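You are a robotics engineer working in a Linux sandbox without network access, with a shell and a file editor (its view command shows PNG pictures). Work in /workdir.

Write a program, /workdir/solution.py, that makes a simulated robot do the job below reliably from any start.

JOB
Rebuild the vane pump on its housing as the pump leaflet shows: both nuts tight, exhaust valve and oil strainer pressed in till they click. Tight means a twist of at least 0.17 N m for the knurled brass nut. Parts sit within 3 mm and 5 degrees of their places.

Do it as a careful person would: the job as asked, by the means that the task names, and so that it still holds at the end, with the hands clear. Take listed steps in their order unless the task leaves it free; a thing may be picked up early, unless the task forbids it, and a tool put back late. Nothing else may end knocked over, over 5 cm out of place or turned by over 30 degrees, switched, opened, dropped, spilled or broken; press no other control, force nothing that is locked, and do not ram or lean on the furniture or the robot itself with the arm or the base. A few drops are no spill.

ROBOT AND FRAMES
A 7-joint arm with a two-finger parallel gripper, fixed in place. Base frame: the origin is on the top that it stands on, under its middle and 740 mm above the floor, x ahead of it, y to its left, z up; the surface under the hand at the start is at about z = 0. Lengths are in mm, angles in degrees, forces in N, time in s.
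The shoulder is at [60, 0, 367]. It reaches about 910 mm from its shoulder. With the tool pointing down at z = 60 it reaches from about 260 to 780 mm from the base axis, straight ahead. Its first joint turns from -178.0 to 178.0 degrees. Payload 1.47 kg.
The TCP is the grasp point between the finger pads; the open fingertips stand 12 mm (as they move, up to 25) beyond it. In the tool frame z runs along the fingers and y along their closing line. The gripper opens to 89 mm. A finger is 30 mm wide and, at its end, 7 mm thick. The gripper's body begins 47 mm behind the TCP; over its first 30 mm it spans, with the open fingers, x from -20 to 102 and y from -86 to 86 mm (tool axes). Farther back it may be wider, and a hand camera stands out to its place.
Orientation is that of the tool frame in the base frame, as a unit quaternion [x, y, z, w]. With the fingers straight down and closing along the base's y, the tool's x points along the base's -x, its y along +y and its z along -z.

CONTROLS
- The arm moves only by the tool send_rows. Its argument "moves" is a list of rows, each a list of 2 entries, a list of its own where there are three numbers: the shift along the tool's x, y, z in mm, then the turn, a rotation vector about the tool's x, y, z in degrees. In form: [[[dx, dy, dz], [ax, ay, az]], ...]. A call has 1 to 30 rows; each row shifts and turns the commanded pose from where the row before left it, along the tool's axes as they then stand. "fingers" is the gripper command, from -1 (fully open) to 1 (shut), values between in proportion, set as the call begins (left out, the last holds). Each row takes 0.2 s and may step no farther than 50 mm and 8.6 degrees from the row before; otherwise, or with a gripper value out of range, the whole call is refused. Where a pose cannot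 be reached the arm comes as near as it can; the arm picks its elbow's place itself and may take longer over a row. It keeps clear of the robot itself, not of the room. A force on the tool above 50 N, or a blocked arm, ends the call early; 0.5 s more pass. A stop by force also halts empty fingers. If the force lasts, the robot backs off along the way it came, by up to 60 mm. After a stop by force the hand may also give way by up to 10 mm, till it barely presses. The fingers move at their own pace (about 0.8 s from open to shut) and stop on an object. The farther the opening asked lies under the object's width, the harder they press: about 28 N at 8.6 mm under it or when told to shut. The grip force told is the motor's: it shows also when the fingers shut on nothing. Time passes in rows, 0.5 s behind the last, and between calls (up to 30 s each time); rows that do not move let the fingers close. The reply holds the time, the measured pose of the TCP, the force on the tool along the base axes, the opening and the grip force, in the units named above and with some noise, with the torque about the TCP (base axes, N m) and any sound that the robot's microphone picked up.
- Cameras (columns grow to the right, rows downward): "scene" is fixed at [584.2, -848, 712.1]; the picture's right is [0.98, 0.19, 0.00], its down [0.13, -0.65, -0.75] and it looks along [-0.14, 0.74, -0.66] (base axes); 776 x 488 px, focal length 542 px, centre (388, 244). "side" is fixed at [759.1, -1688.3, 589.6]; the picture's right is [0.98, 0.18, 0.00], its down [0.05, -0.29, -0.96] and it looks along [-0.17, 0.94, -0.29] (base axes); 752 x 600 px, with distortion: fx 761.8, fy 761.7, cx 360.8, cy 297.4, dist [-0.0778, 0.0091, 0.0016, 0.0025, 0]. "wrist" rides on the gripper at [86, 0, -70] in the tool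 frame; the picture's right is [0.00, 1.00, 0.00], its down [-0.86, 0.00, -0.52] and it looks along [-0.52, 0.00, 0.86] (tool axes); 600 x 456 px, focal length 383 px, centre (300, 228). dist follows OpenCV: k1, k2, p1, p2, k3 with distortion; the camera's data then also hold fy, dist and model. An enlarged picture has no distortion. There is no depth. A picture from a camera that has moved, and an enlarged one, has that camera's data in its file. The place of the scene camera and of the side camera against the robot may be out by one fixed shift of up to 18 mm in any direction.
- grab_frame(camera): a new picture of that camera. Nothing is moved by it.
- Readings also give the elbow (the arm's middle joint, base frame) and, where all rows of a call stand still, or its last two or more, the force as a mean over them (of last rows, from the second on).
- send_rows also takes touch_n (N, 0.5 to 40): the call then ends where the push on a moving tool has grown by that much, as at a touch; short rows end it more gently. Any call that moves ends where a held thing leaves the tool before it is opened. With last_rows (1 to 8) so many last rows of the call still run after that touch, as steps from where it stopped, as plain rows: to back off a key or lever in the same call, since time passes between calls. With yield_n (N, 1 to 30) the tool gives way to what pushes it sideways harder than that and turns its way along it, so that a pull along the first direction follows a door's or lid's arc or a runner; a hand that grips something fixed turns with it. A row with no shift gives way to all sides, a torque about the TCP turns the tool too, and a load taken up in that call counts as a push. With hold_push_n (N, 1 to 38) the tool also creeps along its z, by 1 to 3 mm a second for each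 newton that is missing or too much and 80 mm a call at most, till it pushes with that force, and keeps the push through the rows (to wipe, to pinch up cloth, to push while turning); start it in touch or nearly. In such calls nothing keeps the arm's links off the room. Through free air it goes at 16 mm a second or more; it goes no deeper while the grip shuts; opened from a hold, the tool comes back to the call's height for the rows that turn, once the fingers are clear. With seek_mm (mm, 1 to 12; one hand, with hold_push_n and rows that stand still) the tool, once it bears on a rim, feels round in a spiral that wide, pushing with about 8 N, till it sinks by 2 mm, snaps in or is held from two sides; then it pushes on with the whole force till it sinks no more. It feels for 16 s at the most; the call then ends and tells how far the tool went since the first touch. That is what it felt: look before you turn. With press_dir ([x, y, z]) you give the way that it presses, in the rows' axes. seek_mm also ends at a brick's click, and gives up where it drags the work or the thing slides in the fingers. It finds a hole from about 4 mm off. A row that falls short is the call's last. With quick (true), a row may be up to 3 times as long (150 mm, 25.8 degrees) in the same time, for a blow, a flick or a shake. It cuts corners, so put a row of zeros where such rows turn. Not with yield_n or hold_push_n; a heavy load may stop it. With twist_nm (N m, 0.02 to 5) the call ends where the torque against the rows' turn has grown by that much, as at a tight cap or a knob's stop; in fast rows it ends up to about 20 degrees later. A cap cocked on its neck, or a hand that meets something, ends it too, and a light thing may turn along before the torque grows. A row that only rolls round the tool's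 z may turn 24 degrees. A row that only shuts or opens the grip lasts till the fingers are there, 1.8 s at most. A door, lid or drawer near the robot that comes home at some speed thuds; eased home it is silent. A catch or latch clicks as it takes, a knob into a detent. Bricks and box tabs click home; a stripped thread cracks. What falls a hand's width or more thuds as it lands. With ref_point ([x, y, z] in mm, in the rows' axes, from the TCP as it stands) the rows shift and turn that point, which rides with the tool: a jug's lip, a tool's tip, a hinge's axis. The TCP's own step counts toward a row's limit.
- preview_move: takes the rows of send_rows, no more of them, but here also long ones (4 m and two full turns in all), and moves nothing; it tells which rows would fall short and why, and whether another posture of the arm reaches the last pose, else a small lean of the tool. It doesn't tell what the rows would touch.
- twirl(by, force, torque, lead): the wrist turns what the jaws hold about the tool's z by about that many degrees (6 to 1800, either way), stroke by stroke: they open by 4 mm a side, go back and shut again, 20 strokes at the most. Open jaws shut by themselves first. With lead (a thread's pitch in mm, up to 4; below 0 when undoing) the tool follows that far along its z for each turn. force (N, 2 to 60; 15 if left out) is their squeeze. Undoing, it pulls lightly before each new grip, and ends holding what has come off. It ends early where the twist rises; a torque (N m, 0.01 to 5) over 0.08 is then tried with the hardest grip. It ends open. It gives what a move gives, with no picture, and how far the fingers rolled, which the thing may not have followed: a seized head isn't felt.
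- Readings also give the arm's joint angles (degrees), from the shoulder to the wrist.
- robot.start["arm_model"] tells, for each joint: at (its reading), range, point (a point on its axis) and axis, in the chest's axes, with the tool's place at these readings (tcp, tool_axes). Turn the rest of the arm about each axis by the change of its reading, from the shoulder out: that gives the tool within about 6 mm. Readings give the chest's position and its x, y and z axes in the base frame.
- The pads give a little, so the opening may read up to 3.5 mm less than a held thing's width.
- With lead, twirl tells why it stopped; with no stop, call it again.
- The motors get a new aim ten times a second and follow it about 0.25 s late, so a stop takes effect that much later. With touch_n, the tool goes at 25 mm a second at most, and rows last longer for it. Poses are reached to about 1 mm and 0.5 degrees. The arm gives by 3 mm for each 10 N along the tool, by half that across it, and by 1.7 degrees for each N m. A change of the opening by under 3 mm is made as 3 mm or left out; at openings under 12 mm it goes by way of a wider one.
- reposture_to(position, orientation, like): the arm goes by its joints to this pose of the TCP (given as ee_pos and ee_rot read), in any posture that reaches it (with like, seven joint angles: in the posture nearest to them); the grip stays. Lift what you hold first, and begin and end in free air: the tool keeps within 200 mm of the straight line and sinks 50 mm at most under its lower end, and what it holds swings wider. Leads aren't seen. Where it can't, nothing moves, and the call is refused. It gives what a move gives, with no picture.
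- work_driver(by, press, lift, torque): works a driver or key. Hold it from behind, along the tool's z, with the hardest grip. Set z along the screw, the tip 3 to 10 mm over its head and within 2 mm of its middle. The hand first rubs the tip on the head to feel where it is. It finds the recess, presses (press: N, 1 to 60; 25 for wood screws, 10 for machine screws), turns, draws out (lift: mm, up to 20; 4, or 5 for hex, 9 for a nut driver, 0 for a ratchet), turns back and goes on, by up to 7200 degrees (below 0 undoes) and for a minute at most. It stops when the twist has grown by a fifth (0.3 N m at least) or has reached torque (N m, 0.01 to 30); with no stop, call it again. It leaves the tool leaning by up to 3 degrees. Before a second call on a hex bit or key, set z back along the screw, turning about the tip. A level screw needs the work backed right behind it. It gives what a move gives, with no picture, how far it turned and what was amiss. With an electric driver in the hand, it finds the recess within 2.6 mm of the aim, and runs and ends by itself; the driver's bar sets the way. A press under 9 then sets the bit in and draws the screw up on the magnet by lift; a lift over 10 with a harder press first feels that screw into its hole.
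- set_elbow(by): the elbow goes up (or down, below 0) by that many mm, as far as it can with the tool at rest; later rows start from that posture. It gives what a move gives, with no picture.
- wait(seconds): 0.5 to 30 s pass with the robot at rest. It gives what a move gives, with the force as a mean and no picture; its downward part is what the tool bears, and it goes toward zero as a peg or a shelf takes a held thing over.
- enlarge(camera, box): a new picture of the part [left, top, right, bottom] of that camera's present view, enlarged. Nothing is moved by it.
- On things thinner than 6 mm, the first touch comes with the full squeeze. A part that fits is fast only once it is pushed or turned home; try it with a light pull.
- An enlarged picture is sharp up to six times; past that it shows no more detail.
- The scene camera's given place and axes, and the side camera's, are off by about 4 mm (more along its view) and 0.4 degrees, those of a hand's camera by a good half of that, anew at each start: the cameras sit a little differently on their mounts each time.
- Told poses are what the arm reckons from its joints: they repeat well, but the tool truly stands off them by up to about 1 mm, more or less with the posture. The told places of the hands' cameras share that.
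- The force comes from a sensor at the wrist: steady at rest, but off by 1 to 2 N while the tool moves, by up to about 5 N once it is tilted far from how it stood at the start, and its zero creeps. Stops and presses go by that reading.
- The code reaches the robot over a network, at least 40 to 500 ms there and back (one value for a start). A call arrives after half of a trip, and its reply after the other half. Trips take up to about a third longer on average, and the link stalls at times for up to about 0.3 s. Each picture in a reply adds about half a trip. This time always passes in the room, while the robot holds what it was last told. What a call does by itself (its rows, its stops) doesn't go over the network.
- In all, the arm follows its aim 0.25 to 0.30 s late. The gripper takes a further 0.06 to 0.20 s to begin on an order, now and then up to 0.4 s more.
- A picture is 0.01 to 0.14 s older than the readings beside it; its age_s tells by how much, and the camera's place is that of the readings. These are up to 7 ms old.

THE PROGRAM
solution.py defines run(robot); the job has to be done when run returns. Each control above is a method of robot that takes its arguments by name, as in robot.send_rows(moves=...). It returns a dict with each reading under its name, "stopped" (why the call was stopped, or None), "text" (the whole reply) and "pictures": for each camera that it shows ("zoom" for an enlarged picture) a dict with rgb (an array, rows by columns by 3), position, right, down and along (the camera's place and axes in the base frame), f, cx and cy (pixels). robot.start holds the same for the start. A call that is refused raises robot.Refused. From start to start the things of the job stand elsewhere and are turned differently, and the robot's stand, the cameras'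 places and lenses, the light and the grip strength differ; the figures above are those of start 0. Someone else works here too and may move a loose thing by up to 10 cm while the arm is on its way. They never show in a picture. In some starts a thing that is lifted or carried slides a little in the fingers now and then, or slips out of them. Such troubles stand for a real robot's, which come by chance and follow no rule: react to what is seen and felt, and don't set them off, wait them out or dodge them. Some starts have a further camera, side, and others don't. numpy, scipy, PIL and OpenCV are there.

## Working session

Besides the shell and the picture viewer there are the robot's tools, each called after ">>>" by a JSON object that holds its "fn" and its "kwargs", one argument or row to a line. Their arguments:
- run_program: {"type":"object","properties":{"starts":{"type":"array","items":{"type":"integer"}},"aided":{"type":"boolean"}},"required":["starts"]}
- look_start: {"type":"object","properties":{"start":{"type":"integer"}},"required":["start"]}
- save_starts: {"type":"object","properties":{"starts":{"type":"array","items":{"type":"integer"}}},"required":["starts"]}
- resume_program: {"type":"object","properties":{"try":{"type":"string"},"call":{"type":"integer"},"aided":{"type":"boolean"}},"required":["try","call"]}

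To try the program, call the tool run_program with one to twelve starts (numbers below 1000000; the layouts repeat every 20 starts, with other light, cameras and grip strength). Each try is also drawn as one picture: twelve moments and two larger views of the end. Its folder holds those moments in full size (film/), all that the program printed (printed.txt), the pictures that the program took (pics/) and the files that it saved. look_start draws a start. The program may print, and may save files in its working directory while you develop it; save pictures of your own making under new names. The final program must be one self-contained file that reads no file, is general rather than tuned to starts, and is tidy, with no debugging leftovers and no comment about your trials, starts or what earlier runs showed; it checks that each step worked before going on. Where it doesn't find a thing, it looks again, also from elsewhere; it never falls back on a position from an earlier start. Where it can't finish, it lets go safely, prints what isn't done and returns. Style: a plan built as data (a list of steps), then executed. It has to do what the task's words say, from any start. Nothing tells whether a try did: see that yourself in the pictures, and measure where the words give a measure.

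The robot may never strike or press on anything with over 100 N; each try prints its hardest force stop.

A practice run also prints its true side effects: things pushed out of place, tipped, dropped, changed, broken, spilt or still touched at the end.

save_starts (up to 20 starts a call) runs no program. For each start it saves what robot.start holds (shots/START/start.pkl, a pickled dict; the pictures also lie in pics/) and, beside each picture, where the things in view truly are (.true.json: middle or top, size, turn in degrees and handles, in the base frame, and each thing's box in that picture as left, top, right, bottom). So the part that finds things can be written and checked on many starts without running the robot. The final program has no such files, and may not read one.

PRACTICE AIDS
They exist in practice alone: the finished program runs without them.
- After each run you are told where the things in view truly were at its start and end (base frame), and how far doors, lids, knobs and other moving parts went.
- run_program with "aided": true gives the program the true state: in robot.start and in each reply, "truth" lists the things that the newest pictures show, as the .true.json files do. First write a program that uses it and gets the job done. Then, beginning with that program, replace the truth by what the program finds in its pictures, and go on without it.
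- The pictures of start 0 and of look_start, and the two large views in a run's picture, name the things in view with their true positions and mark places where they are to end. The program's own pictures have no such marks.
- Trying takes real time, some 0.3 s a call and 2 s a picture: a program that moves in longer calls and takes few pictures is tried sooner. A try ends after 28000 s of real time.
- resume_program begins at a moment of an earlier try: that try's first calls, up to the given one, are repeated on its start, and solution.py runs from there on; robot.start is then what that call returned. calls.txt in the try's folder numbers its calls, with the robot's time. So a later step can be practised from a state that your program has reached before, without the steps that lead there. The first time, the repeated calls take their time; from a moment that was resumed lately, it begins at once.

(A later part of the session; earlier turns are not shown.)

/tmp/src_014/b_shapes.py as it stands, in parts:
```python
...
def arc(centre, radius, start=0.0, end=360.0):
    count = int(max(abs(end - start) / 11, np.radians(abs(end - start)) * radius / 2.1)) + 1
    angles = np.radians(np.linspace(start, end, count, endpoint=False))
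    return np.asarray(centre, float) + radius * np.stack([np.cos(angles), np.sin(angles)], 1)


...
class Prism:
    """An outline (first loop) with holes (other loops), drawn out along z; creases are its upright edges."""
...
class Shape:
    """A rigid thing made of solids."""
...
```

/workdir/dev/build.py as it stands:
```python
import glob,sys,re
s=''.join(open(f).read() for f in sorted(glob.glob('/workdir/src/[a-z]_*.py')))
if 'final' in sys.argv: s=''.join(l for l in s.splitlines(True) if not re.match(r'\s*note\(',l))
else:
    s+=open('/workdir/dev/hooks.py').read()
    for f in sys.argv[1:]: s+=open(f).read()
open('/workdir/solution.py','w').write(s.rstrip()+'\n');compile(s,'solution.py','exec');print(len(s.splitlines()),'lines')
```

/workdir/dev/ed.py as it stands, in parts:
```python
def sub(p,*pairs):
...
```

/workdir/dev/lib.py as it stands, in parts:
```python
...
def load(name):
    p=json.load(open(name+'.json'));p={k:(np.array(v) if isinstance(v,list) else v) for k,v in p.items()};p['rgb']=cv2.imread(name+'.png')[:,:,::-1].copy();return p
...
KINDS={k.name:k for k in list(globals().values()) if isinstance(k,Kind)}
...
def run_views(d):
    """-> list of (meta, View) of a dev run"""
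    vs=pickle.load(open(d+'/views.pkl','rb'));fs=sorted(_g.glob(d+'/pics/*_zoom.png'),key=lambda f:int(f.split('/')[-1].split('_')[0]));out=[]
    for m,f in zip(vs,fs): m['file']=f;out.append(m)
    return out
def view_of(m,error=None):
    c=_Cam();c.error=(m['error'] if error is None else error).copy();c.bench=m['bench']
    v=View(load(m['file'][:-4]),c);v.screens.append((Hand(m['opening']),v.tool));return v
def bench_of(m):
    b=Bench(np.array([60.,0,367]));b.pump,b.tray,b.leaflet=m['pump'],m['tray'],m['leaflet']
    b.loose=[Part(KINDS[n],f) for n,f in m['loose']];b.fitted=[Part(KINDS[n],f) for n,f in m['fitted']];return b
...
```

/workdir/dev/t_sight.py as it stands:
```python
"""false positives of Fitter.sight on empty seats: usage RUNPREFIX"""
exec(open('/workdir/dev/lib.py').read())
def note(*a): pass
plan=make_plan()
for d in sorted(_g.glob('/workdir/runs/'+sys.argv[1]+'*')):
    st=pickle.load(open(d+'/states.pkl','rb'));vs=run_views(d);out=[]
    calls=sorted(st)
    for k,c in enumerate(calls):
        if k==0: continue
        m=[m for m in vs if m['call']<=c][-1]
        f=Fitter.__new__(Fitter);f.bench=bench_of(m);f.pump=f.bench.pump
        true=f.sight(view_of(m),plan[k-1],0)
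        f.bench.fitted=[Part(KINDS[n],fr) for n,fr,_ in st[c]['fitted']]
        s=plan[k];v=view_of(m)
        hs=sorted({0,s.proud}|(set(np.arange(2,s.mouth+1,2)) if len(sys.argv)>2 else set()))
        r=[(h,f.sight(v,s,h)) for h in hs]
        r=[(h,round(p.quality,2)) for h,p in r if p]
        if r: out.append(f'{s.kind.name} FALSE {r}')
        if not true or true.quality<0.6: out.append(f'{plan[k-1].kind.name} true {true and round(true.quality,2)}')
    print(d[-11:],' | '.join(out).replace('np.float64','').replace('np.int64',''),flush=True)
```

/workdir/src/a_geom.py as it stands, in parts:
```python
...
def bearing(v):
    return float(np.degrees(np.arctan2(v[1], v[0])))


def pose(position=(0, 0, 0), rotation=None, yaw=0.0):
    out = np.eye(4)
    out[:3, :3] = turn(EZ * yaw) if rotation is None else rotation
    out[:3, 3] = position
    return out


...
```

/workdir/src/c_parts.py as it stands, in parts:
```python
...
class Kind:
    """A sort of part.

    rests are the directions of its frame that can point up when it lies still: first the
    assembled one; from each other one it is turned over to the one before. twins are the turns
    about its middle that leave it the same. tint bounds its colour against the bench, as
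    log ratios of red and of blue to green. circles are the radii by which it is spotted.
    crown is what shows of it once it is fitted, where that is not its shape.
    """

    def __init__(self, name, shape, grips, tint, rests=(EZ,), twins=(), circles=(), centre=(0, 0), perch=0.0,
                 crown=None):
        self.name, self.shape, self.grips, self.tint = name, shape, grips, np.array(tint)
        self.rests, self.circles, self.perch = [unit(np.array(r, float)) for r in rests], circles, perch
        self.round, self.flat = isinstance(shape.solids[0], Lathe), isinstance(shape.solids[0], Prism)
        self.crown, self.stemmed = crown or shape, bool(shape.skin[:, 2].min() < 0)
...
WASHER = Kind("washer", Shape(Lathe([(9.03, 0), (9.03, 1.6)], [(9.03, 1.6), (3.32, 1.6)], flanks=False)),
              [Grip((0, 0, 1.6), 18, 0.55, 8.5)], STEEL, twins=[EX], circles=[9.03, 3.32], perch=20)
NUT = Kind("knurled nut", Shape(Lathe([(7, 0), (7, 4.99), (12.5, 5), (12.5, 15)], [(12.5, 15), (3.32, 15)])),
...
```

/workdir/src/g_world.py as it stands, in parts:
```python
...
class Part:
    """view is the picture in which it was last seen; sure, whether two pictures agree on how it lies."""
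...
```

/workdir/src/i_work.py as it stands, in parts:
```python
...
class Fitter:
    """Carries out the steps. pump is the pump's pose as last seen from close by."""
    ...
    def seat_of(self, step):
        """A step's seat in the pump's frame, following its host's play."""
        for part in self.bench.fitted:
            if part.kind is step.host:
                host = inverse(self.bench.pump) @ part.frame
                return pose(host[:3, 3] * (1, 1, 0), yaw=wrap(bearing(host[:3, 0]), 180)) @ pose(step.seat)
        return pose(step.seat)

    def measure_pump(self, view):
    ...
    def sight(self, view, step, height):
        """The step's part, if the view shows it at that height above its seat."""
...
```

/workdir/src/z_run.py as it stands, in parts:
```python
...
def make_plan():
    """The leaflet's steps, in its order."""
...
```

```bash
cd /workdir && for r in runs/01[1-4]_*; do awk '/=====/{k=$4" "$5} /sight/{if(k~/washer|seal|vane/) print k, $(NF-1), $NF}' $r/log.txt; done | sort | awk '{k=$1; a[k]=a[k]" "$(NF-1)"/"$NF} END{for(k in a) print k, a[k]}' | cut -c1-700
cat > /tmp/t.py <<'E'
exec(open('/workdir/dev/lib.py').read())
plan=make_plan()
n0=note
def note(*a):
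    if a[0]=='sight': n0(*a)
for d in sorted(_g.glob('/workdir/runs/014*')):
    st=pickle.load(open(d+'/states.pkl','rb'));vs=run_views(d);calls=sorted(st)
    for k in (11,12):
        if k>=len(calls): continue
        c=calls[k];m=[m for m in vs if m['call']<=c][-1]
        f=Fitter.__new__(Fitter);f.bench=bench_of(m);f.pump=f.bench.pump
        f.bench.fitted=[Part(KINDS[n],fr) for n,fr,_ in st[c]['fitted']]
        f.sight(view_of(m),plan[k],0)
E
python3 /tmp/t.py
```

```text
washer  0.0/0.0 0.0/0.0 0.0/0.0 0.1/0.0 0.14/0.0 0.24/0.0 0.3/0.0 0.3/0.0 0.35/0.0 0.35/0.0 0.35/0.0 0.35/0.0 0.35/0.0 0.4/0.0 0.4/0.0 0.4/0.0 0.4/0.0 0.4/0.0 0.4/0.0 0.4/1.0 0.4/1.0 0.45/0.0 0.45/0.0 0.45/0.0 0.5/0.0 0.5/0.0 0.5/0.0 0.5/0.0 0.5/0.0 0.5/1.0 0.6/0.0 0.6/0.0 0.6/0.0 0.65/0.0 0.65/0.0 0.7/0.0 0.72/1.0 0.77/1.0 0.8/1.0 0.8/1.0 0.8/1.0 0.82/1.0 0.83/1.0 0.84/1.0 0.87/1.0 0.88/1.0 0.9/1.0 0.94/1.0 0.94/1.0
shaft  0.0/0.0 0.0/0.0 0.37/0.0 0.38/0.0 0.41/0.0 0.45/0.0 0.75/1.0 0.78/1.0 0.82/1.0 0.84/1.0 0.86/1.0 0.87/1.0 0.88/1.0 0.88/1.0 0.88/1.0 0.88/1.0 0.9/1.0 0.9/1.0 0.9/1.0
brown  0.42/0.11 0.45/0.73 0.46/0.14 0.53/0.0 0.62/0.09 0.63/0.08 0.67/0.23 0.67/0.83 0.67/0.89 0.68/0.38 0.68/1.0 0.69/0.9 0.7/1.0 0.74/0.72 0.74/1.0 0.76/0.9 0.87/0.09 0.87/0.92 0.89/1.0 0.91/0.94 0.91/1.0 0.94/0.78 0.94/0.83 0.94/0.83 0.94/0.89 0.94/0.89 0.96/0.78 0.97/0.09 0.97/0.92 0.99/1.0 1.0/0.0 1.0/0.09 1.0/0.3 1.0/0.77 1.0/0.9 1.0/0.9 1.0/0.95 1.0/1.0
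green  0.55/1.0 0.57/1.0 0.61/0.89 0.63/0.89 0.67/1.0 0.69/0.94 0.72/1.0 0.72/1.0 0.76/1.0 0.8/1.0 0.81/1.0 0.81/1.0 0.81/1.0 0.85/0.72 0.87/1.0 0.89/0.61 0.89/0.72 0.91/1.0 0.91/1.0 0.93/0.94 0.94/0.89 0.94/1.0
sight 0 [ 1.58  0.24 -0.07  0.    0.   -0.  ] 0.54 1.0
sight 0 [-0.  0. -0.  0.  0.  0.] 0.0 0.0
sight 0 [ 0.37  0.28 -0.02  0.    0.   -0.  ] 0.61 1.0
sight 0 [0. 0. 0. 0. 0. 0.] 0.0 0.0
sight 0 [ 1.51  0.04 -0.06  0.    0.    0.  ] 0.59 1.0
sight 0 [ 0. -0. -0.  0.  0.  0.] 0.0 0.0
sight 0 [-0.05 -0.16  0.    0.    0.   -0.  ] 0.43 1.0
sight 0 [0. 0. 0. 0. 0. 0.] 0.0 0.0
sight 0 [ 1.8   0.33 -0.08  0.    0.   -0.  ] 0.52 1.0
sight 0 [ 0.  0. -0.  0.  0.  0.] 0.0 0.0
sight 0 [ 1.5   0.4  -0.07  0.    0.    0.  ] 0.67 1.0
sight 0 [ 0.  0. -0.  0.  0.  0.] 0.0 0.0
sight 0 [ 1.53  0.38 -0.07  0.    0.   -0.  ] 0.55 1.0
sight 0 [0. 0. 0. 0. 0. 0.] 0.0 0.0
```

```bash
cd /workdir && sed -n '1,/^class Block/p' src/b_shapes.py; sed -n '/^class Shape/,$p' src/b_shapes.py; sed -n '/^def colour_share/,/^def /p' src/e_vision.py
```

```text
# ---------------------------------------------------------------- solids

CORNERS = np.array([(x, y, z) for x in (-1, 1) for y in (-1, 1) for z in (-1, 1)], float)


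def arc(centre, radius, start=0.0, end=360.0):
    count = int(max(abs(end - start) / 11, np.radians(abs(end - start)) * radius / 2.1)) + 1
    angles = np.radians(np.linspace(start, end, count, endpoint=False))
    return np.asarray(centre, float) + radius * np.stack([np.cos(angles), np.sin(angles)], 1)


def polar(radius, angle):
    return radius * np.array([np.cos(np.radians(angle)), np.sin(np.radians(angle))])


def line(a, b, step=1.45):
    return np.linspace(a, b, int(np.linalg.norm(np.subtract(b, a)) / step) + 1, endpoint=False)


def rectangle(half_x, half_y, centre=(0, 0), step=1.45):
    corners = np.array([(-1, -1), (1, -1), (1, 1), (-1, 1)]) * (half_x, half_y) + centre
    return np.vstack([line(a, b, step) for a, b in zip(corners, np.roll(corners, -1, 0))])


def grid(low, high, step):
    return np.stack(np.meshgrid(*(np.arange(a, b + step / 2, step) for a, b in zip(low, high))), -1)


def at_height(points, z):
    points = np.asarray(points, float)
    return np.concatenate([points, np.full_like(points[..., :1], z)], -1)


def grown(loop, margin):
    along = unit(np.roll(loop, -1, 0) - np.roll(loop, 1, 0))
    return loop + margin * along[:, ::-1] * (1, -1)


def column(loop, low, high):
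    return np.vstack([at_height(loop, low), at_height(loop, high)])


def loop_edges(loop, z):
    ahead = np.roll(loop, -1, 0)
    return at_height((loop + ahead) / 2, z), at_height(unit(ahead - loop), 0.0)


def join_edges(edges):
    if not edges:
        return np.zeros((0, 3)), np.zeros((0, 3))
    return np.vstack([e[0] for e in edges]), np.vstack([e[1] for e in edges])


class Prism:
    """An outline (first loop) with holes (other loops), drawn out along z; creases are its upright edges."""
    GRID = 0.25

    def __init__(self, loops, low, high, creases=()):
        self.loops, self.low, self.high = loops, low, high
        self.corner = loops[0].min(0) - 1
        self.mask = None
        uprights = [line((*crease, low), (*crease, high)) for crease in creases]
        self.sharp_edges = join_edges([loop_edges(loop, high) for loop in loops]
                                      + [(points, np.tile(EZ, (len(points), 1))) for points in uprights])

    def edges(self, eye):
        return self.sharp_edges

    def inside(self, points):
        if self.mask is None:
            width, height = ((self.loops[0].max(0) + 1 - self.corner) / self.GRID).astype(int)
            mask = np.zeros((height, width), np.uint8)
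            cv2.fillPoly(mask, [np.int32((p - self.corner) / self.GRID * 8) for p in self.loops], 1, shift=3)
            self.mask = cv2.erode(mask, np.ones((3, 3), np.uint8)).astype(bool)
        cell = np.rint((points[..., :2] - self.corner) / self.GRID).astype(int)
        rows, columns = self.mask.shape
        within = self.mask[cell[..., 1].clip(0, rows - 1), cell[..., 0].clip(0, columns - 1)]
        return within & (points[..., 2] > self.low + 0.05) & (points[..., 2] < self.high - 0.05)

    def skin(self):
        """Points on the outer wall and the top."""
        heights = np.linspace(self.low, self.high, int((self.high - self.low) / 9) + 2)
        top = grid(self.loops[0].min(0), self.loops[0].max(0), 5.0).reshape(-1, 2)
        top = top[self.inside(at_height(top, (self.low + self.high) / 2))]
        return np.vstack([at_height(self.loops[0], z) for z in heights] + [at_height(top, self.high)])


class Block:
class Shape:
    """A rigid thing made of solids."""
    STEPS = np.concatenate([np.arange(0.4, 8, 0.6), np.arange(8, 40, 1.6), np.arange(40, 130, 4.0)])

    def __init__(self, *solids):
        self.solids = solids
        self.skin = np.vstack([solid.skin() for solid in solids])
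        self.middle = (self.skin.min(0) + self.skin.max(0)) / 2
        self.radius = np.linalg.norm(self.skin - self.middle, axis=1).max()

    def edges(self, eye):
        return join_edges([solid.edges(eye) for solid in self.solids])

    def inside(self, points):
        return np.any([solid.inside(points) for solid in self.solids], 0)

    def hides(self, points, eye):
        """For each point, whether this shape lies between it and the eye."""
        rays = points[:, None] + unit(eye - points)[:, None] * self.STEPS[:, None]
        return self.inside(rays).any(1)


class Screen:
    """Convex things that block the view, each given by points on it."""

    def __init__(self, clouds):
        faces = [np.unique(ConvexHull(points).equations.round(4), axis=0) for points in clouds]
        self.firsts = np.cumsum([0] + [len(planes) for planes in faces[:-1]])
        self.normals, self.offsets = np.vstack(faces)[:, :3].T, np.vstack(faces)[:, 3] + 0.5

    def hides(self, points, eye):
        here, there = points @ self.normals + self.offsets, eye @ self.normals + self.offsets
        crossing = here / (here - there - 1e-9)
        enter = np.maximum.reduceat(np.where(here > there, crossing, 0), self.firsts, 1)
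        leave = np.minimum.reduceat(np.where(here > there, 1, crossing), self.firsts, 1)
        return (enter.clip(0) < leave.clip(None, 1)).any(1)


def colour_share(view, shape, tint, frame):
    """How much of a shape's upper side, if it lay in this pose, has a colour in the picture."""
    points = carry(frame, shape.middle + 0.86 * (shape.skin[::3] - shape.middle))
    points = points[view.shows(points) & (points[:, 2] >= np.percentile(points[:, 2], 70) - 3)]
    colours = view.sample(view.colour, points)[:, :2]
    return ((colours > tint[:, 0]) & (colours < tint[:, 1])).all(1).sum() / max(len(points), 1)


def match_region(view, mask, inside, outside, around, span):
```

```bash
cd /workdir && python3 - <<'E'
exec(open('/workdir/dev/ed.py').read())
sub('c_parts.py',('circles=[9.03, 3.32], perch=20)','circles=[9.03, 3.32], perch=20,\n              crown=Shape(Prism([np.vstack([arc((0, 0), 9.03, 100, 260), arc((0, 0), 9.03, 260, 100)])], 1.4, 1.6)))'),
 ('crown is what shows of it once it is fitted, where that is not its shape.','crown is what tells it from its empty seat once it is fitted, where that is not its shape.'))
sub('i_work.py',('''        """A step's seat in the pump's frame, following its host's play."""''','''        """A step's seat in the pump's frame, following its host's play; a round part's x axis points outward."""'''),
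 ('        return pose(step.seat)\n','        return pose(step.seat, yaw=bearing(step.seat) * step.kind.round)\n'))
E
sed -i 's/        f.sight(view_of(m),plan\[k\],0)/        f.sight(view_of(m),plan[k],0)\n        if k+1<len(calls):\n            m=[m for m in vs if m["call"]<=calls[k+1]][-1];print("   TRUE",end=" ");f.sight(view_of(m),plan[k],0)/' /tmp/t.py; python3 /tmp/t.py | grep -v ' 0.0 0.0$'
```

```text
sight 0 [ 0.4  -0.18 -0.01  0.    0.    0.  ] 0.07 1.0
   TRUE sight 0 [-0.11 -0.31  0.01  0.    0.    0.  ] 1.0 1.0
   TRUE sight 0 [-0.27  0.17  0.01  0.    0.   -0.  ] 1.0 1.0
sight 0 [ 0.06  0.05 -0.    0.    0.    0.  ] 0.07 1.0
   TRUE sight 0 [-0.11 -0.18  0.01  0.    0.    0.  ] 1.0 1.0
sight 0 [ 0.23 -0.01 -0.01  0.    0.   -0.  ] 0.07 1.0
   TRUE sight 0 [-0.56 -0.11  0.01  0.    0.    0.  ] 1.0 1.0
   TRUE sight 0 [-0.6  -0.2   0.02  0.    0.   -0.  ] 1.0 1.0
sight 0 [ 0.29  0.03 -0.01  0.    0.    0.  ] 0.07 1.0
   TRUE sight 0 [ 0.28 -0.27  0.    0.    0.    0.  ] 1.0 1.0
   TRUE sight 0 [-0.17  0.28  0.01  0.    0.    0.  ] 1.0 1.0
sight 0 [ 0.3   0.06 -0.01  0.    0.   -0.  ] 0.13 1.0
   TRUE sight 0 [ 0.32  0.25 -0.    0.    0.    0.  ] 1.0 1.0
   TRUE sight 0 [-0.23  0.29  0.01  0.    0.    0.  ] 1.0 1.0
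sight 0 [ 0.3   0.04 -0.01  0.    0.    0.  ] 0.07 1.0
   TRUE sight 0 [ 0.02  0.4  -0.    0.    0.   -0.  ] 1.0 1.0
   TRUE sight 0 [-0.45 -0.58  0.02  0.    0.   -0.  ] 1.0 1.0
sight 0 [ 0.43 -0.15 -0.01  0.    0.    0.  ] 0.07 1.0
   TRUE sight 0 [-0.25 -0.56  0.02  0.    0.    0.  ] 1.0 1.0
   TRUE sight 0 [-0.35  0.53  0.    0.    0.    0.  ] 1.0 1.0
```

```bash
cd /workdir && python3 dev/build.py && python3 -c "import ast;ast.parse(open('solution.py').read())" && cat dev/t_plan.py | head -50; OMP_NUM_THREADS=1 timeout 500 python3 dev/t_plan.py 'range(1,5,3)' 2>&1 | cut -c1-600
```

```text
2285 lines
"""offline: can each part of each saved layout be grasped? usage: t_plan.py 'range(20)' [seed]"""
exec(open('/workdir/dev/lib.py').read())
def note(*a): pass
NAMES={'orange shaft seal':SEAL,'tall slotted rotor':TALL_ROTOR,'tall stator ring':TALL_RING,'tall brown vane':BROWN_VANE,'short slotted rotor':SHORT_ROTOR,'short stator ring':SHORT_RING,'short green vane':GREEN_VANE,'flat middle plate':PLATE,'black end cover':COVER,'small steel washer':WASHER,'knurled brass nut':NUT,'red exhaust valve':VALVE}
class Rob:
    def __init__(s,i): s.start=pickle.load(open(f'/workdir/shots/{i}/start.pkl','rb'))
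    def grab_frame(s,camera): return s.start
def setup(i):
    r=Rob(i);plan=make_plan();f=Fitter(r,[s.kind for s in plan]);b=f.bench;v=f.eyes.overview()
    import os
    if not os.path.exists(f'/tmp/fix{i}.pkl'):
        B,_=find_base(v,v.ground(v.size/2),500);T,_=find_tray(v,B[:3,3],400);L,_=find_leaflet(v,B[:3,3],420)
        if (L-B)[:3,3]@B[:3,1]<0: B=B@pose(yaw=180)
        pickle.dump((B,T,L),open(f'/tmp/fix{i}.pkl','wb'))
    B,T,L=pickle.load(open(f'/tmp/fix{i}.pkl','rb'));things=[]
    for g in _g.glob(f'/workdir/shots/{i}/pics/*.true.json'):
        for t in json.load(open(g))['things']:
            if t['name'] in NAMES and not any(t['centre']==u['centre'] for u in things): things.append(t)
    if (T-B)[:3,3]@T[:3,0]<0: T=T@pose(yaw=180)
    e=(np.array([t for t in things if 'seal' in t['name']][0]['centre'])-carry(T,(-94,-30,0)))*(1,1,0)
    b.pump,b.tray,b.leaflet=shifted(B@pose((0,-2.3,0)),e),shifted(T,e),shifted(L,e);f.eyes.scene.error[:3]+=e@v.told[:3,:3]
    f.finder.outline_bench(v)
    for t in things:
        k=NAMES[t['name']];rest=0 if t['tilt']<20 else (2 if k is VALVE else 1)
        b.loose.append(Part(k,k.resting(rest,t['centre'],max(0,t['foot_top_z'][0]),t['yaw'])))
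    return f,plan
def tilt(T): return round(np.linalg.norm(split(T)[0]))
def simulate(f,step,part):
    b=f.bench;out=[]
    for n in range(4):
        P=f.planner_for(part,step);g=P.fitting_grasps()
        if g: out.append(f'fit({tilt(g[0].tool_for(part.frame))},{tilt(g[0].tool_for(g[0].goal))},x{carry(g[0].hold,g[0].grip.point)[0]:.0f})');break
        g=P.staging_grasps(list(islice(f.hand.free_spots(part),6)))
        if not g: out.append('FAIL');break
        out.append(f'stage{part.kind.rest_of(g[0].goal)[0]}({tilt(g[0].tool_for(part.frame))},{tilt(g[0].tool_for(g[0].goal))},w{g[0].grip.width:.0f})');part.frame=part.kind.grounded(g[0].goal[:3,:3],carry(g[0].goal,part.kind.shape.middle),0.)
    else: out.append('LOOP')
    return out
if __name__=='__main__':
  for i in eval(sys.argv[1]):
    f,plan=setup(i);b=f.bench;t=time.time();o=[]
    if len(sys.argv)>2:
        rng=np.random.default_rng(i+100*int(sys.argv[2]))
        for p in b.loose:
            if p.kind not in(SEAL,WASHER,BROWN_VANE): p.frame=p.kind.grounded(turn(EZ*rng.uniform(0,360))@p.frame[:3,:3],p.middle,p.floor)
    for step in plan:
        part=f.finder.known(step.kind)
        if step.kind is STRAINER and f.finder.known(VALVE):
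            v=f.finder.known(VALVE);b.loose.remove(v);part=Part(STRAINER,STRAINER.resting(1,v.middle,0,37*i));b.loose.append(part)
        if part is not None:
            r=round(np.linalg.norm(part.middle[:2]-(60,0)));res=simulate(f,step,part);b.loose.remove(part)
1 | 25s | tall rotor@159:fit(24,24,x0) | short rotor@236:fit(24,24,x0) | oil strainer@579:stage1(0,0,w18)>fit(56,34,x-11) | exhaust valve@579:stage1(56,8,w20)>fit(40,2,x0)
4 | 30s | tall rotor@196:fit(16,16,x0) | green vane@320:stage0(8,8,w20)>fit(0,0,x-4) | knurled nut@147:fit(24,24,x0) | oil strainer@725:stage1(8,8,w18)>fit(32,58,x8) | exhaust valve@725:stage2(8,8,w20)>stage1(48,16,w20)>fit(40,2,x0)
```

>>> {"fn": "run_program", "kwargs": {
  "starts": [21,24,25,29,34,36,39,28],
  "aided": true
}}

```text
start 21: the program ran to its end; ended at 1196 s after 492 calls; force stops 0; side effects: none; picture: runs/015_start21/film.png
truly, at the start (base frame, mm): orange shaft seal middle [496.0, -218.0, 23.0], turned -49.0 degrees; tall slotted rotor middle [219.0, 7.0, 13.0], turned -55.0 degrees; tall stator ring middle [259.0, -169.0, 13.0], turned -60.0 degrees; tall brown vane middle [531.0, -168.0, 25.0], turned 41.0 degrees; tall brown vane middle [557.0, -199.0, 25.0], turned 41.0 degrees; short slotted rotor middle [156.0, 216.0, 8.0], turned 20.0 degrees; short stator ring middle [365.0, 153.0, 8.0], turned -69.0 degrees; short green vane middle [414.0, -135.0, 16.0], turned -130.0 degrees; short green vane middle [487.0, -322.0, 8.0], turned -111.0 degrees; flat middle plate middle [727.0, -216.0, 15.0], turned -62.0 degrees; black end cover middle [628.0, -90.0, 11.0], turned -48.0 degrees; small steel washer middle [542.0, -271.0, 21.0], turned -49.0 degrees; small steel washer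 middle [581.0, -316.0, 21.0], turned -49.0 degrees; knurled brass nut middle [508.0, -23.0, 8.0], turned 0.0 degrees; knurled brass nut middle [484.0, 88.0, 8.0], turned -176.0 degrees; red exhaust valve middle [444.0, -434.0, 9.0], turned -152.0 degrees
truly, at the end (base frame, mm): orange shaft seal middle [432.0, -78.0, 31.0], turned -31.0 degrees; tall slotted rotor middle [431.0, -78.0, 47.0], turned -45.0 degrees; tall stator ring middle [434.0, -75.0, 47.0], turned -45.0 degrees; tall brown vane middle [417.0, -63.0, 47.0], turned -44.0 degrees; tall brown vane middle [446.0, -92.0, 47.0], turned -45.0 degrees; short slotted rotor middle [431.0, -78.0, 74.0], turned -45.0 degrees; short stator ring middle [434.0, -75.0, 74.0], turned -45.0 degrees; short green vane middle [446.0, -92.0, 74.0], turned -45.0 degrees; short green vane middle [418.0, -64.0, 74.0], turned -45.0 degrees; flat middle plate middle [434.0, -76.0, 63.0], turned -45.0 degrees; black end cover middle [434.0, -75.0, 93.0], turned -45.0 degrees; small steel washer middle [457.0, -123.0, 91.0], turned -38.0 degrees; small steel washer middle [386.0, -52.0, 91.0], turned -37.0 degrees; knurled brass nut middle [386.0, -52.0, 99.0], turned -67.0 degrees; knurled brass nut middle [457.0, -123.0, 99.0], turned 168.0 degrees; red exhaust valve middle [434.0, -46.0, 96.0], turned 100.0 degrees
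Trying again: the fingers did not close on the short rotor as they should.
The pump is rebuilt.

start 24: the program ran to its end; ended at 1416 s after 567 calls; force stops 0; side effects: none; picture: runs/015_start24/film.png
truly, at the start (base frame, mm): orange shaft seal middle [484.0, -302.0, 23.0], turned -53.0 degrees; tall slotted rotor middle [182.0, 154.0, 13.0], turned -146.0 degrees; tall stator ring middle [283.0, 276.0, 13.0], turned 138.0 degrees; tall brown vane middle [521.0, -255.0, 25.0], turned 37.0 degrees; tall brown vane middle [545.0, -287.0, 25.0], turned 37.0 degrees; short slotted rotor middle [252.0, -118.0, 8.0], turned 149.0 degrees; short stator ring middle [267.0, 43.0, 8.0], turned 51.0 degrees; short green vane middle [705.0, -134.0, 8.0], turned 45.0 degrees; short green vane middle [347.0, -141.0, 16.0], turned 106.0 degrees; flat middle plate middle [687.0, -268.0, 15.0], turned -52.0 degrees; black end cover middle [574.0, -129.0, 11.0], turned -53.0 degrees; small steel washer middle [526.0, -358.0, 21.0], turned -53.0 degrees; small steel washer middle [562.0, -406.0, 21.0], turned -53.0 degrees; knurled brass nut middle [159.0, -109.0, 8.0], turned 63.0 degrees; knurled brass nut middle [502.0, -61.0, 8.0], turned 153.0 degrees; red exhaust valve middle [774.0, -123.0, 8.0], turned -45.0 degrees
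truly, at the end (base frame, mm): orange shaft seal middle [397.0, -113.0, 31.0], turned -37.0 degrees; tall slotted rotor middle [396.0, -114.0, 47.0], turned 135.0 degrees; tall stator ring middle [399.0, -111.0, 47.0], turned -45.0 degrees; tall brown vane middle [382.0, -99.0, 47.0], turned -45.0 degrees; tall brown vane middle [411.0, -128.0, 47.0], turned -46.0 degrees; short slotted rotor middle [396.0, -113.0, 74.0], turned 135.0 degrees; short stator ring middle [398.0, -110.0, 74.0], turned -45.0 degrees; short green vane middle [410.0, -127.0, 74.0], turned -45.0 degrees; short green vane middle [381.0, -98.0, 74.0], turned 134.0 degrees; flat middle plate middle [399.0, -111.0, 63.0], turned -45.0 degrees; black end cover middle [399.0, -110.0, 93.0], turned -45.0 degrees; small steel washer middle [422.0, -158.0, 91.0], turned -45.0 degrees; small steel washer middle [351.0, -88.0, 91.0], turned -31.0 degrees; knurled brass nut middle [351.0, -88.0, 99.0], turned 40.0 degrees; knurled brass nut middle [421.0, -158.0, 99.0], turned 112.0 degrees; red exhaust valve middle [399.0, -81.0, 95.0], turned -82.0 degrees
Trying again: the tall ring is not where it was seen.
The pump is rebuilt.

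start 25: the program ran to its end; ended at 1264 s after 480 calls; force stops 0; side effects: none; picture: runs/015_start25/film.png
truly, at the start (base frame, mm): orange shaft seal middle [489.0, -218.0, 23.0], turned -48.0 degrees; tall slotted rotor middle [223.0, 220.0, 13.0], turned -134.0 degrees; tall stator ring middle [223.0, -2.0, 13.0], turned -157.0 degrees; tall brown vane middle [522.0, -168.0, 25.0], turned 42.0 degrees; tall brown vane middle [549.0, -198.0, 25.0], turned 42.0 degrees; short slotted rotor middle [299.0, -144.0, 8.0], turned -116.0 degrees; short stator ring middle [385.0, 70.0, 8.0], turned 38.0 degrees; short green vane middle [509.0, 25.0, 8.0], turned -69.0 degrees; short green vane middle [414.0, -9.0, 16.0], turned 114.0 degrees; flat middle plate middle [735.0, -220.0, 15.0], turned -45.0 degrees; black end cover middle [627.0, -127.0, 11.0], turned -49.0 degrees; small steel washer middle [537.0, -270.0, 21.0], turned -48.0 degrees; small steel washer middle [577.0, -314.0, 21.0], turned -48.0 degrees; knurled brass nut middle [440.0, -296.0, 8.0], turned -53.0 degrees; knurled brass nut middle [521.0, -33.0, 8.0], turned -62.0 degrees; red exhaust valve middle [845.0, -71.0, 8.0], turned -179.0 degrees
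truly, at the end (base frame, mm): orange shaft seal middle [431.0, -78.0, 31.0], turned -30.0 degrees; tall slotted rotor middle [431.0, -78.0, 47.0], turned 135.0 degrees; tall stator ring middle [434.0, -75.0, 47.0], turned -45.0 degrees; tall brown vane middle [445.0, -92.0, 47.0], turned 135.0 degrees; tall brown vane middle [417.0, -64.0, 47.0], turned -45.0 degrees; short slotted rotor middle [432.0, -78.0, 74.0], turned -45.0 degrees; short stator ring middle [434.0, -76.0, 74.0], turned -45.0 degrees; short green vane middle [417.0, -63.0, 74.0], turned -45.0 degrees; flat middle plate middle [434.0, -76.0, 63.0], turned -45.0 degrees; black end cover middle [434.0, -75.0, 93.0], turned -45.0 degrees; small steel washer middle [386.0, -52.0, 91.0], turned -41.0 degrees; small steel washer middle [457.0, -123.0, 91.0], turned -36.0 degrees; knurled brass nut middle [457.0, -123.0, 99.0], turned -36.0 degrees; knurled brass nut middle [386.0, -52.0, 99.0], turned -117.0 degrees; red exhaust valve middle [434.0, -46.0, 96.0], turned -65.0 degrees; white oil strainer middle [463.0, -76.0, 99.0], turned -6.0 degrees
The pump is rebuilt.

start 29: the program ran to its end; ended at 1314 s after 512 calls; force stops 0; side effects: none; picture: runs/015_start29/film.png
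truly, at the start (base frame, mm): orange shaft seal middle [518.0, -245.0, 23.0], turned -43.0 degrees; tall slotted rotor middle [277.0, 128.0, 13.0], turned -137.0 degrees; tall stator ring middle [226.0, -38.0, 13.0], turned -36.0 degrees; tall brown vane middle [547.0, -193.0, 25.0], turned 47.0 degrees; tall brown vane middle [576.0, -220.0, 25.0], turned 47.0 degrees; short slotted rotor middle [370.0, 242.0, 8.0], turned 95.0 degrees; short stator ring middle [449.0, 59.0, 8.0], turned 0.0 degrees; short green vane middle [497.0, -40.0, 8.0], turned -48.0 degrees; short green vane middle [763.0, -129.0, 8.0], turned 177.0 degrees; flat middle plate middle [731.0, -226.0, 15.0], turned -56.0 degrees; black end cover middle [621.0, -82.0, 11.0], turned -38.0 degrees; small steel washer middle [570.0, -293.0, 21.0], turned -43.0 degrees; small steel washer middle [614.0, -334.0, 21.0], turned -43.0 degrees; knurled brass nut middle [303.0, -132.0, 8.0], turned -23.0 degrees; knurled brass nut middle [567.0, 24.0, 8.0], turned 126.0 degrees; red exhaust valve middle [388.0, -295.0, 8.0], turned -26.0 degrees
truly, at the end (base frame, mm): orange shaft seal middle [432.0, -78.0, 31.0], turned -29.0 degrees; tall slotted rotor middle [432.0, -78.0, 47.0], turned 135.0 degrees; tall stator ring middle [434.0, -75.0, 47.0], turned -45.0 degrees; tall brown vane middle [417.0, -63.0, 47.0], turned -46.0 degrees; tall brown vane middle [446.0, -93.0, 47.0], turned -46.0 degrees; short slotted rotor middle [431.0, -78.0, 74.0], turned -45.0 degrees; short stator ring middle [434.0, -75.0, 74.0], turned -45.0 degrees; short green vane middle [445.0, -92.0, 74.0], turned -46.0 degrees; short green vane middle [417.0, -63.0, 74.0], turned -45.0 degrees; flat middle plate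 middle [434.0, -75.0, 63.0], turned -45.0 degrees; black end cover middle [434.0, -75.0, 93.0], turned -45.0 degrees; small steel washer middle [457.0, -123.0, 91.0], turned -40.0 degrees; small steel washer middle [386.0, -52.0, 91.0], turned -43.0 degrees; knurled brass nut middle [457.0, -123.0, 99.0], turned -23.0 degrees; knurled brass nut middle [386.0, -52.0, 99.0], turned -147.0 degrees; red exhaust valve middle [434.0, -46.0, 95.0], turned -81.0 degrees
The pump is rebuilt.

start 34: the program ran to its end; ended at 1611 s after 639 calls; force stops 0; side effects: none; picture: runs/015_start34/film.png
truly, at the start (base frame, mm): orange shaft seal middle [519.0, -208.0, 23.0], turned -49.0 degrees; tall slotted rotor middle [213.0, 82.0, 13.0], turned 5.0 degrees; tall stator ring middle [233.0, -73.0, 13.0], turned 63.0 degrees; tall brown vane middle [553.0, -159.0, 25.0], turned 41.0 degrees; tall brown vane middle [579.0, -189.0, 25.0], turned 41.0 degrees; short slotted rotor middle [358.0, 290.0, 8.0], turned 132.0 degrees; short stator ring middle [352.0, 113.0, 8.0], turned -36.0 degrees; short green vane middle [494.0, -317.0, 8.0], turned 118.0 degrees; short green vane middle [426.0, -258.0, 8.0], turned 115.0 degrees; flat middle plate middle [780.0, -223.0, 15.0], turned -52.0 degrees; black end cover middle [648.0, -111.0, 11.0], turned -38.0 degrees; small steel washer middle [564.0, -261.0, 21.0], turned -49.0 degrees; small steel washer middle [604.0, -306.0, 21.0], turned -49.0 degrees; knurled brass nut middle [511.0, 34.0, 8.0], turned -120.0 degrees; knurled brass nut middle [343.0, 2.0, 8.0], turned -58.0 degrees; red exhaust valve middle [741.0, -439.0, 9.0], turned 91.0 degrees
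truly, at the end (base frame, mm): orange shaft seal middle [432.0, -78.0, 31.0], turned -33.0 degrees; tall slotted rotor middle [432.0, -78.0, 47.0], turned -45.0 degrees; tall stator ring middle [434.0, -75.0, 47.0], turned -45.0 degrees; tall brown vane middle [417.0, -62.0, 47.0], turned -45.0 degrees; tall brown vane middle [446.0, -92.0, 47.0], turned -46.0 degrees; short slotted rotor middle [431.0, -78.0, 74.0], turned -45.0 degrees; short stator ring middle [434.0, -75.0, 74.0], turned -45.0 degrees; short green vane middle [416.0, -63.0, 74.0], turned 135.0 degrees; short green vane middle [445.0, -91.0, 74.0], turned 134.0 degrees; flat middle plate middle [434.0, -75.0, 63.0], turned -45.0 degrees; black end cover middle [434.0, -74.0, 93.0], turned -45.0 degrees; small steel washer middle [456.0, -123.0, 91.0], turned -36.0 degrees; small steel washer middle [386.0, -52.0, 91.0], turned -42.0 degrees; knurled brass nut middle [457.0, -123.0, 99.0], turned 10.0 degrees; knurled brass nut middle [386.0, -52.0, 99.0], turned -178.0 degrees; red exhaust valve middle [433.0, -45.0, 95.0], turned -99.0 degrees
Trying again: the short rotor has left the fingers.
Trying again: the green vane has left the fingers.
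The pump is rebuilt.

start 36: the program ran to its end; ended at 1326 s after 545 calls; force stops 0; side effects: none; picture: runs/015_start36/film.png
truly, at the start (base frame, mm): orange shaft seal middle [509.0, -233.0, 23.0], turned -44.0 degrees; tall slotted rotor middle [169.0, 107.0, 13.0], turned -124.0 degrees; tall stator ring middle [240.0, 7.0, 13.0], turned 141.0 degrees; tall brown vane middle [539.0, -181.0, 25.0], turned 46.0 degrees; tall brown vane middle [568.0, -209.0, 25.0], turned 46.0 degrees; short slotted rotor middle [346.0, 335.0, 8.0], turned 12.0 degrees; short stator ring middle [319.0, 122.0, 8.0], turned 128.0 degrees; short green vane middle [551.0, -43.0, 8.0], turned -47.0 degrees; short green vane middle [493.0, -327.0, 8.0], turned -75.0 degrees; flat middle plate middle [772.0, -225.0, 15.0], turned -49.0 degrees; black end cover middle [634.0, -115.0, 11.0], turned -37.0 degrees; small steel washer middle [560.0, -282.0, 21.0], turned -44.0 degrees; small steel washer middle [603.0, -323.0, 21.0], turned -44.0 degrees; knurled brass nut middle [350.0, 7.0, 8.0], turned 137.0 degrees; knurled brass nut middle [563.0, 6.0, 8.0], turned -147.0 degrees; red exhaust valve middle [304.0, -170.0, 9.0], turned -148.0 degrees
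truly, at the end (base frame, mm): orange shaft seal middle [432.0, -78.0, 31.0], turned -27.0 degrees; tall slotted rotor middle [431.0, -77.0, 47.0], turned -45.0 degrees; tall stator ring middle [434.0, -75.0, 47.0], turned -45.0 degrees; tall brown vane middle [446.0, -92.0, 47.0], turned -45.0 degrees; tall brown vane middle [417.0, -63.0, 47.0], turned -44.0 degrees; short slotted rotor middle [431.0, -77.0, 74.0], turned -44.0 degrees; short stator ring middle [434.0, -75.0, 74.0], turned -45.0 degrees; short green vane middle [417.0, -63.0, 74.0], turned -45.0 degrees; short green vane middle [446.0, -92.0, 74.0], turned -43.0 degrees; flat middle plate middle [433.0, -75.0, 63.0], turned -45.0 degrees; black end cover middle [434.0, -76.0, 93.0], turned -45.0 degrees; small steel washer middle [457.0, -123.0, 91.0], turned -39.0 degrees; small steel washer middle [386.0, -52.0, 91.0], turned -42.0 degrees; knurled brass nut middle [386.0, -52.0, 99.0], turned 168.0 degrees; knurled brass nut middle [457.0, -123.0, 99.0], turned -45.0 degrees; red exhaust valve middle [434.0, -47.0, 96.0], turned 62.0 degrees
Trying again: the arm stopped short (stopped in row 8: the held thing left the tool; the commanded pose is now the measured one).
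Trying again: the short ring has left the fingers.
The pump is rebuilt.

start 39: the program ran to its end; ended at 690 s after 330 calls; force stops 0; side effects: none; picture: runs/015_start39/film.png
truly, at the start (base frame, mm): orange shaft seal middle [185.0, -415.0, 23.0], turned -90.0 degrees; tall slotted rotor middle [104.0, -253.0, 13.0], turned 170.0 degrees; tall stator ring middle [202.0, -18.0, 13.0], turned 93.0 degrees; tall brown vane middle [242.0, -400.0, 25.0], turned 0.0 degrees; tall brown vane middle [243.0, -440.0, 25.0], turned 0.0 degrees; short slotted rotor middle [341.0, 91.0, 8.0], turned 110.0 degrees; short stator ring middle [361.0, -74.0, 8.0], turned 34.0 degrees; short green vane middle [287.0, -170.0, 8.0], turned -26.0 degrees; short green vane middle [147.0, -313.0, 8.0], turned -42.0 degrees; flat middle plate middle [375.0, -608.0, 15.0], turned -83.0 degrees; black end cover middle [351.0, -417.0, 11.0], turned -76.0 degrees; small steel washer middle [185.0, -485.0, 21.0], turned -90.0 degrees; small steel washer middle [185.0, -545.0, 21.0], turned -90.0 degrees; knurled brass nut middle [386.0, -304.0, 8.0], turned -177.0 degrees; knurled brass nut middle [171.0, -204.0, 8.0], turned -50.0 degrees; red exhaust valve middle [488.0, -488.0, 9.0], turned 73.0 degrees
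truly, at the end (base frame, mm): orange shaft seal middle [250.0, -260.0, 31.0], turned -63.0 degrees; tall slotted rotor middle [251.0, -260.0, 47.0], turned 90.0 degrees; tall stator ring middle [254.0, -260.0, 47.0], turned -90.0 degrees; tall brown vane middle [251.0, -240.0, 47.0], turned -90.0 degrees; tall brown vane middle [290.0, -430.0, 3.0], turned 165.0 degrees; short slotted rotor middle [341.0, 91.0, 8.0], turned 110.0 degrees; short stator ring middle [361.0, -74.0, 8.0], turned 34.0 degrees; short green vane middle [287.0, -170.0, 8.0], turned -26.0 degrees; short green vane middle [147.0, -313.0, 8.0], turned -42.0 degrees; flat middle plate middle [375.0, -608.0, 15.0], turned -83.0 degrees; black end cover middle [351.0, -417.0, 11.0], turned -76.0 degrees; small steel washer middle [185.0, -485.0, 21.0], turned -90.0 degrees; small steel washer middle [185.0, -545.0, 21.0], turned -90.0 degrees; knurled brass nut middle [386.0, -304.0, 8.0], turned -177.0 degrees; knurled brass nut middle [171.0, -204.0, 8.0], turned -50.0 degrees; red exhaust valve middle [488.0, -488.0, 9.0], turned 73.0 degrees
Trying again: the tall ring has left the fingers.
Trying again: the arm stopped short (stopped in row 8: the held thing left the tool; the commanded pose is now the measured one).
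Trying again: the hand cannot get at the brown vane.
Trying again: the hand cannot get at the brown vane.
Trying again: the hand cannot get at the brown vane.
Trying again: the hand cannot get at the brown vane.
Trying again: the hand cannot get at the brown vane.
Trying again: the hand cannot get at the brown vane.
Trying again: the hand cannot get at the brown vane.
Trying again: the hand cannot get at the brown vane.
Trying again: the hand cannot get at the brown vane.
Trying again: the hand cannot get at the brown vane.
Trying again: the hand cannot get at the brown vane.
Trying again: the hand cannot get at the brown vane.
Giving up: the brown vane could not be fitted.
Not done: brown vane, middle plate, short rotor, short ring, green vane, green vane, end cover, washer, washer, knurled nut, knurled nut, oil strainer, exhaust valve.

start 28: the program ran to its end; ended at 1434 s after 529 calls; force stops 0; side effects: none; picture: runs/015_start28/film.png
truly, at the start (base frame, mm): orange shaft seal middle [542.0, 190.0, 23.0], turned 0.0 degrees; tall slotted rotor middle [184.0, 377.0, 13.0], turned 83.0 degrees; tall stator ring middle [278.0, 188.0, 13.0], turned 136.0 degrees; tall brown vane middle [527.0, 248.0, 25.0], turned 90.0 degrees; tall brown vane middle [567.0, 248.0, 25.0], turned 90.0 degrees; short slotted rotor middle [47.0, 274.0, 8.0], turned 149.0 degrees; short stator ring middle [316.0, 350.0, 8.0], turned 19.0 degrees; short green vane middle [481.0, 21.0, 8.0], turned 124.0 degrees; short green vane middle [484.0, 318.0, 8.0], turned -53.0 degrees; flat middle plate middle [770.0, 363.0, 15.0], turned -28.0 degrees; black end cover middle [579.0, 380.0, 11.0], turned 10.0 degrees; small steel washer middle [612.0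, 191.0, 21.0], turned 0.0 degrees; small steel washer middle [672.0, 191.0, 21.0], turned 0.0 degrees; knurled brass nut middle [468.0, 49.0, 8.0], turned 77.0 degrees; knurled brass nut middle [465.0, 155.0, 8.0], turned 43.0 degrees; red exhaust valve middle [641.0, 6.0, 8.0], turned 13.0 degrees
truly, at the end (base frame, mm): orange shaft seal middle [411.0, 250.0, 31.0], turned 15.0 degrees; tall slotted rotor middle [410.0, 249.0, 47.0], turned 0.0 degrees; tall stator ring middle [410.0, 254.0, 47.0], turned 0.0 degrees; tall brown vane middle [431.0, 250.0, 47.0], turned -180.0 degrees; tall brown vane middle [389.0, 249.0, 47.0], turned 0.0 degrees; short slotted rotor middle [410.0, 250.0, 74.0], turned 0.0 degrees; short stator ring middle [411.0, 254.0, 74.0], turned 0.0 degrees; short green vane middle [430.0, 250.0, 74.0], turned 180.0 degrees; short green vane middle [391.0, 250.0, 74.0], turned -179.0 degrees; flat middle plate middle [410.0, 254.0, 63.0], turned 0.0 degrees; black end cover middle [410.0, 254.0, 93.0], turned 0.0 degrees; small steel washer middle [361.0, 236.0, 91.0], turned 14.0 degrees; small steel washer middle [461.0, 236.0, 91.0], turned -3.0 degrees; knurled brass nut middle [460.0, 236.0, 99.0], turned 122.0 degrees; knurled brass nut middle [360.0, 236.0, 99.0], turned 33.0 degrees; red exhaust valve middle [389.0, 274.0, 95.0], turned 143.0 degrees
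Trying again: there is no clear way for the arm.
The pump is rebuilt.
```

```bash
cd /workdir && cp -r src /tmp/src_015; ls runs/015_start34/film; grep -n "=====" runs/015_start39/log.txt; sed -n '/left the tool/,$p' runs/015_start39/log.txt | sed -n '/===== brown/,$p' | grep -v -e straighten -e '\->' -e worm | cut -c1-150 | head -70
```

```text
00_0s.png
01_50s.png
02_99s.png
03_174s.png
04_276s.png
05_387s.png
06_595s.png
07_752s.png
08_906s.png
09_1176s.png
10_1378s.png
11_1611s.png
100:[79 181s] ===== shaft seal
136:[124 258s] ===== tall rotor
152:[145 294s] ===== tall ring
272:[211 429s] ===== brown vane
299:[245 495s] ===== brown vane
[211 429s] ===== brown vane
[211 429s] fetch False
[215 433s]   verify brown vane [ 243.19 -400.67   24.65] 0.8 False
[215 433s]   saw brown vane [ 243.19 -400.67   24.65] 0 0.8
[215 433s]   saw brown vane [ 243.57 -440.26   24.65] 0 0.69
[218 436s]   verify brown vane [ 243.19 -440.82   24.65] 0.8 True
[218 436s]   saw brown vane [ 243.19 -440.82   24.65] 0 1.8
[218 436s]   saw brown vane [ 242.96 -400.96   24.65] 0 0.78
[221 446s] grasp brown vane 5 [ 8.    0.   16.68] pick 8.0 -0.73 place 8.0 -89.48
[222 446s] hover [ 243.21 -440.54   24.65] [0.01 0.28 0.  ] 0.84
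[225 454s] gripped 5.3 26.8 [ 0.1 -0.1  0. ] err [-0.16 -0.47 -0.22]
[226 456s]   > send_rows stopped in row 8: the held thing left the tool; the commanded pose is now the measured one
[226 456s] TROUBLE the arm stopped short (stopped in row 8: the held thing left the tool; the commanded pose is now the measured one)
[227 458s] fetch False
[230 462s]   verify brown vane [ 243.3  -400.77   24.65] 0.81 True
[230 462s]   saw brown vane [ 243.3  -400.77   24.65] 0 1.81
[232 470s] grasp brown vane 5 [ 8.    0.   16.68] pick 8.0 -1.9 place 8.0 -89.48
[233 470s] hover [ 243.41 -400.74   24.65] [0.1  0.03 0.  ] 0.65
[236 477s] gripped 5.3 26.7 [ 0.   0.  -0.2] err [-0.1   0.17  0.28]
[240 484s] held [-0.24 -0.04 -0.05] [ 0.   -0.   -0.08] 0.9
[240 484s] pump [ 0.02  0.17 -0.01] -0.07 0.85
[242 491s]   lower [0.02 0.32 0.93] [ 0.2 -0.2 -0.2] False
[242 491s]   down 0.93 [0.02 0.32 0.93] [ 0.2 -0.2 -0.2]
[245 495s] pump [ 0.01 -0.08  0.16] -0.04 0.81
[245 495s] sight 0 [-0.06 -0.3   0.    0.    0.   -0.54] 0.68 1.0
[245 495s] ===== brown vane
[245 495s] fetch False
[248 498s]   saw brown vane [ 291.7  -429.59    2.5 ] 1 0.63
[251 502s]   verify brown vane [ 290.95 -430.24    2.51] 0.59 True
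[251 502s]   saw brown vane [ 290.95 -430.24    2.51] 1 1.59
[252 502s] restage 1 []
[252 502s] TROUBLE the hand cannot get at the brown vane
[252 502s] fetch False
[255 514s]   saw brown vane [ 289.79 -430.24    2.5 ] 1 0.73
[258 519s]   verify brown vane [ 290.95 -430.48    2.5 ] 0.65 True
[258 519s]   saw brown vane [ 290.95 -430.48    2.5 ] 1 1.65
[259 519s] restage 1 []
[259 519s] TROUBLE the hand cannot get at the brown vane
[259 519s] fetch False
[262 531s]   saw brown vane [ 291.6  -430.64    2.5 ] 1 0.88
[265 535s]   verify brown vane [ 291.38 -430.45    2.5 ] 0.81 True
[265 535s]   saw brown vane [ 291.38 -430.45    2.5 ] 1 1.81
[266 535s] restage 1 []
[266 535s] TROUBLE the hand cannot get at the brown vane
[266 535s] fetch False
[269 547s]   saw brown vane [ 291.58 -430.59    2.5 ] 1 0.95
[272 550s]   verify brown vane [ 290.9  -430.35    2.51] 0.76 True
[272 550s]   saw brown vane [ 290.9  -430.35    2.51] 1 1.76
[273 550s] restage 1 []
[273 550s] TROUBLE the hand cannot get at the brown vane
[273 550s] fetch False
[276 562s]   saw brown vane [ 289.77 -430.28    2.5 ] 1 0.73
[279 567s]   verify brown vane [ 290.83 -430.42    2.49] 0.67 True
[279 567s]   saw brown vane [ 290.83 -430.42    2.49] 1 1.67
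[280 567s] restage 1 []
[280 567s] TROUBLE the hand cannot get at the brown vane
[280 567s] fetch False
[283 579s]   saw brown vane [ 291.65 -430.75    2.5 ] 1 0.92
[286 582s]   verify brown vane [ 291.25 -430.49    2.5 ] 0.83 True
[286 582s]   saw brown vane [ 291.25 -430.49    2.5 ] 1 1.83
[287 582s] restage 1 []
[287 582s] TROUBLE the hand cannot get at the brown vane
[287 582s] fetch False
[290 594s]   saw brown vane [ 291.51 -430.74    2.5 ] 1 0.95
[293 598s]   verify brown vane [ 290.71 -430.48    2.5 ] 0.72 True
[293 598s]   saw brown vane [ 290.71 -430.48    2.5 ] 1 1.72
[294 598s] restage 1 []
[294 598s] TROUBLE the hand cannot get at the brown vane
[294 598s] fetch False
[297 610s]   saw brown vane [ 289.75 -430.21    2.5 ] 1 0.72
```

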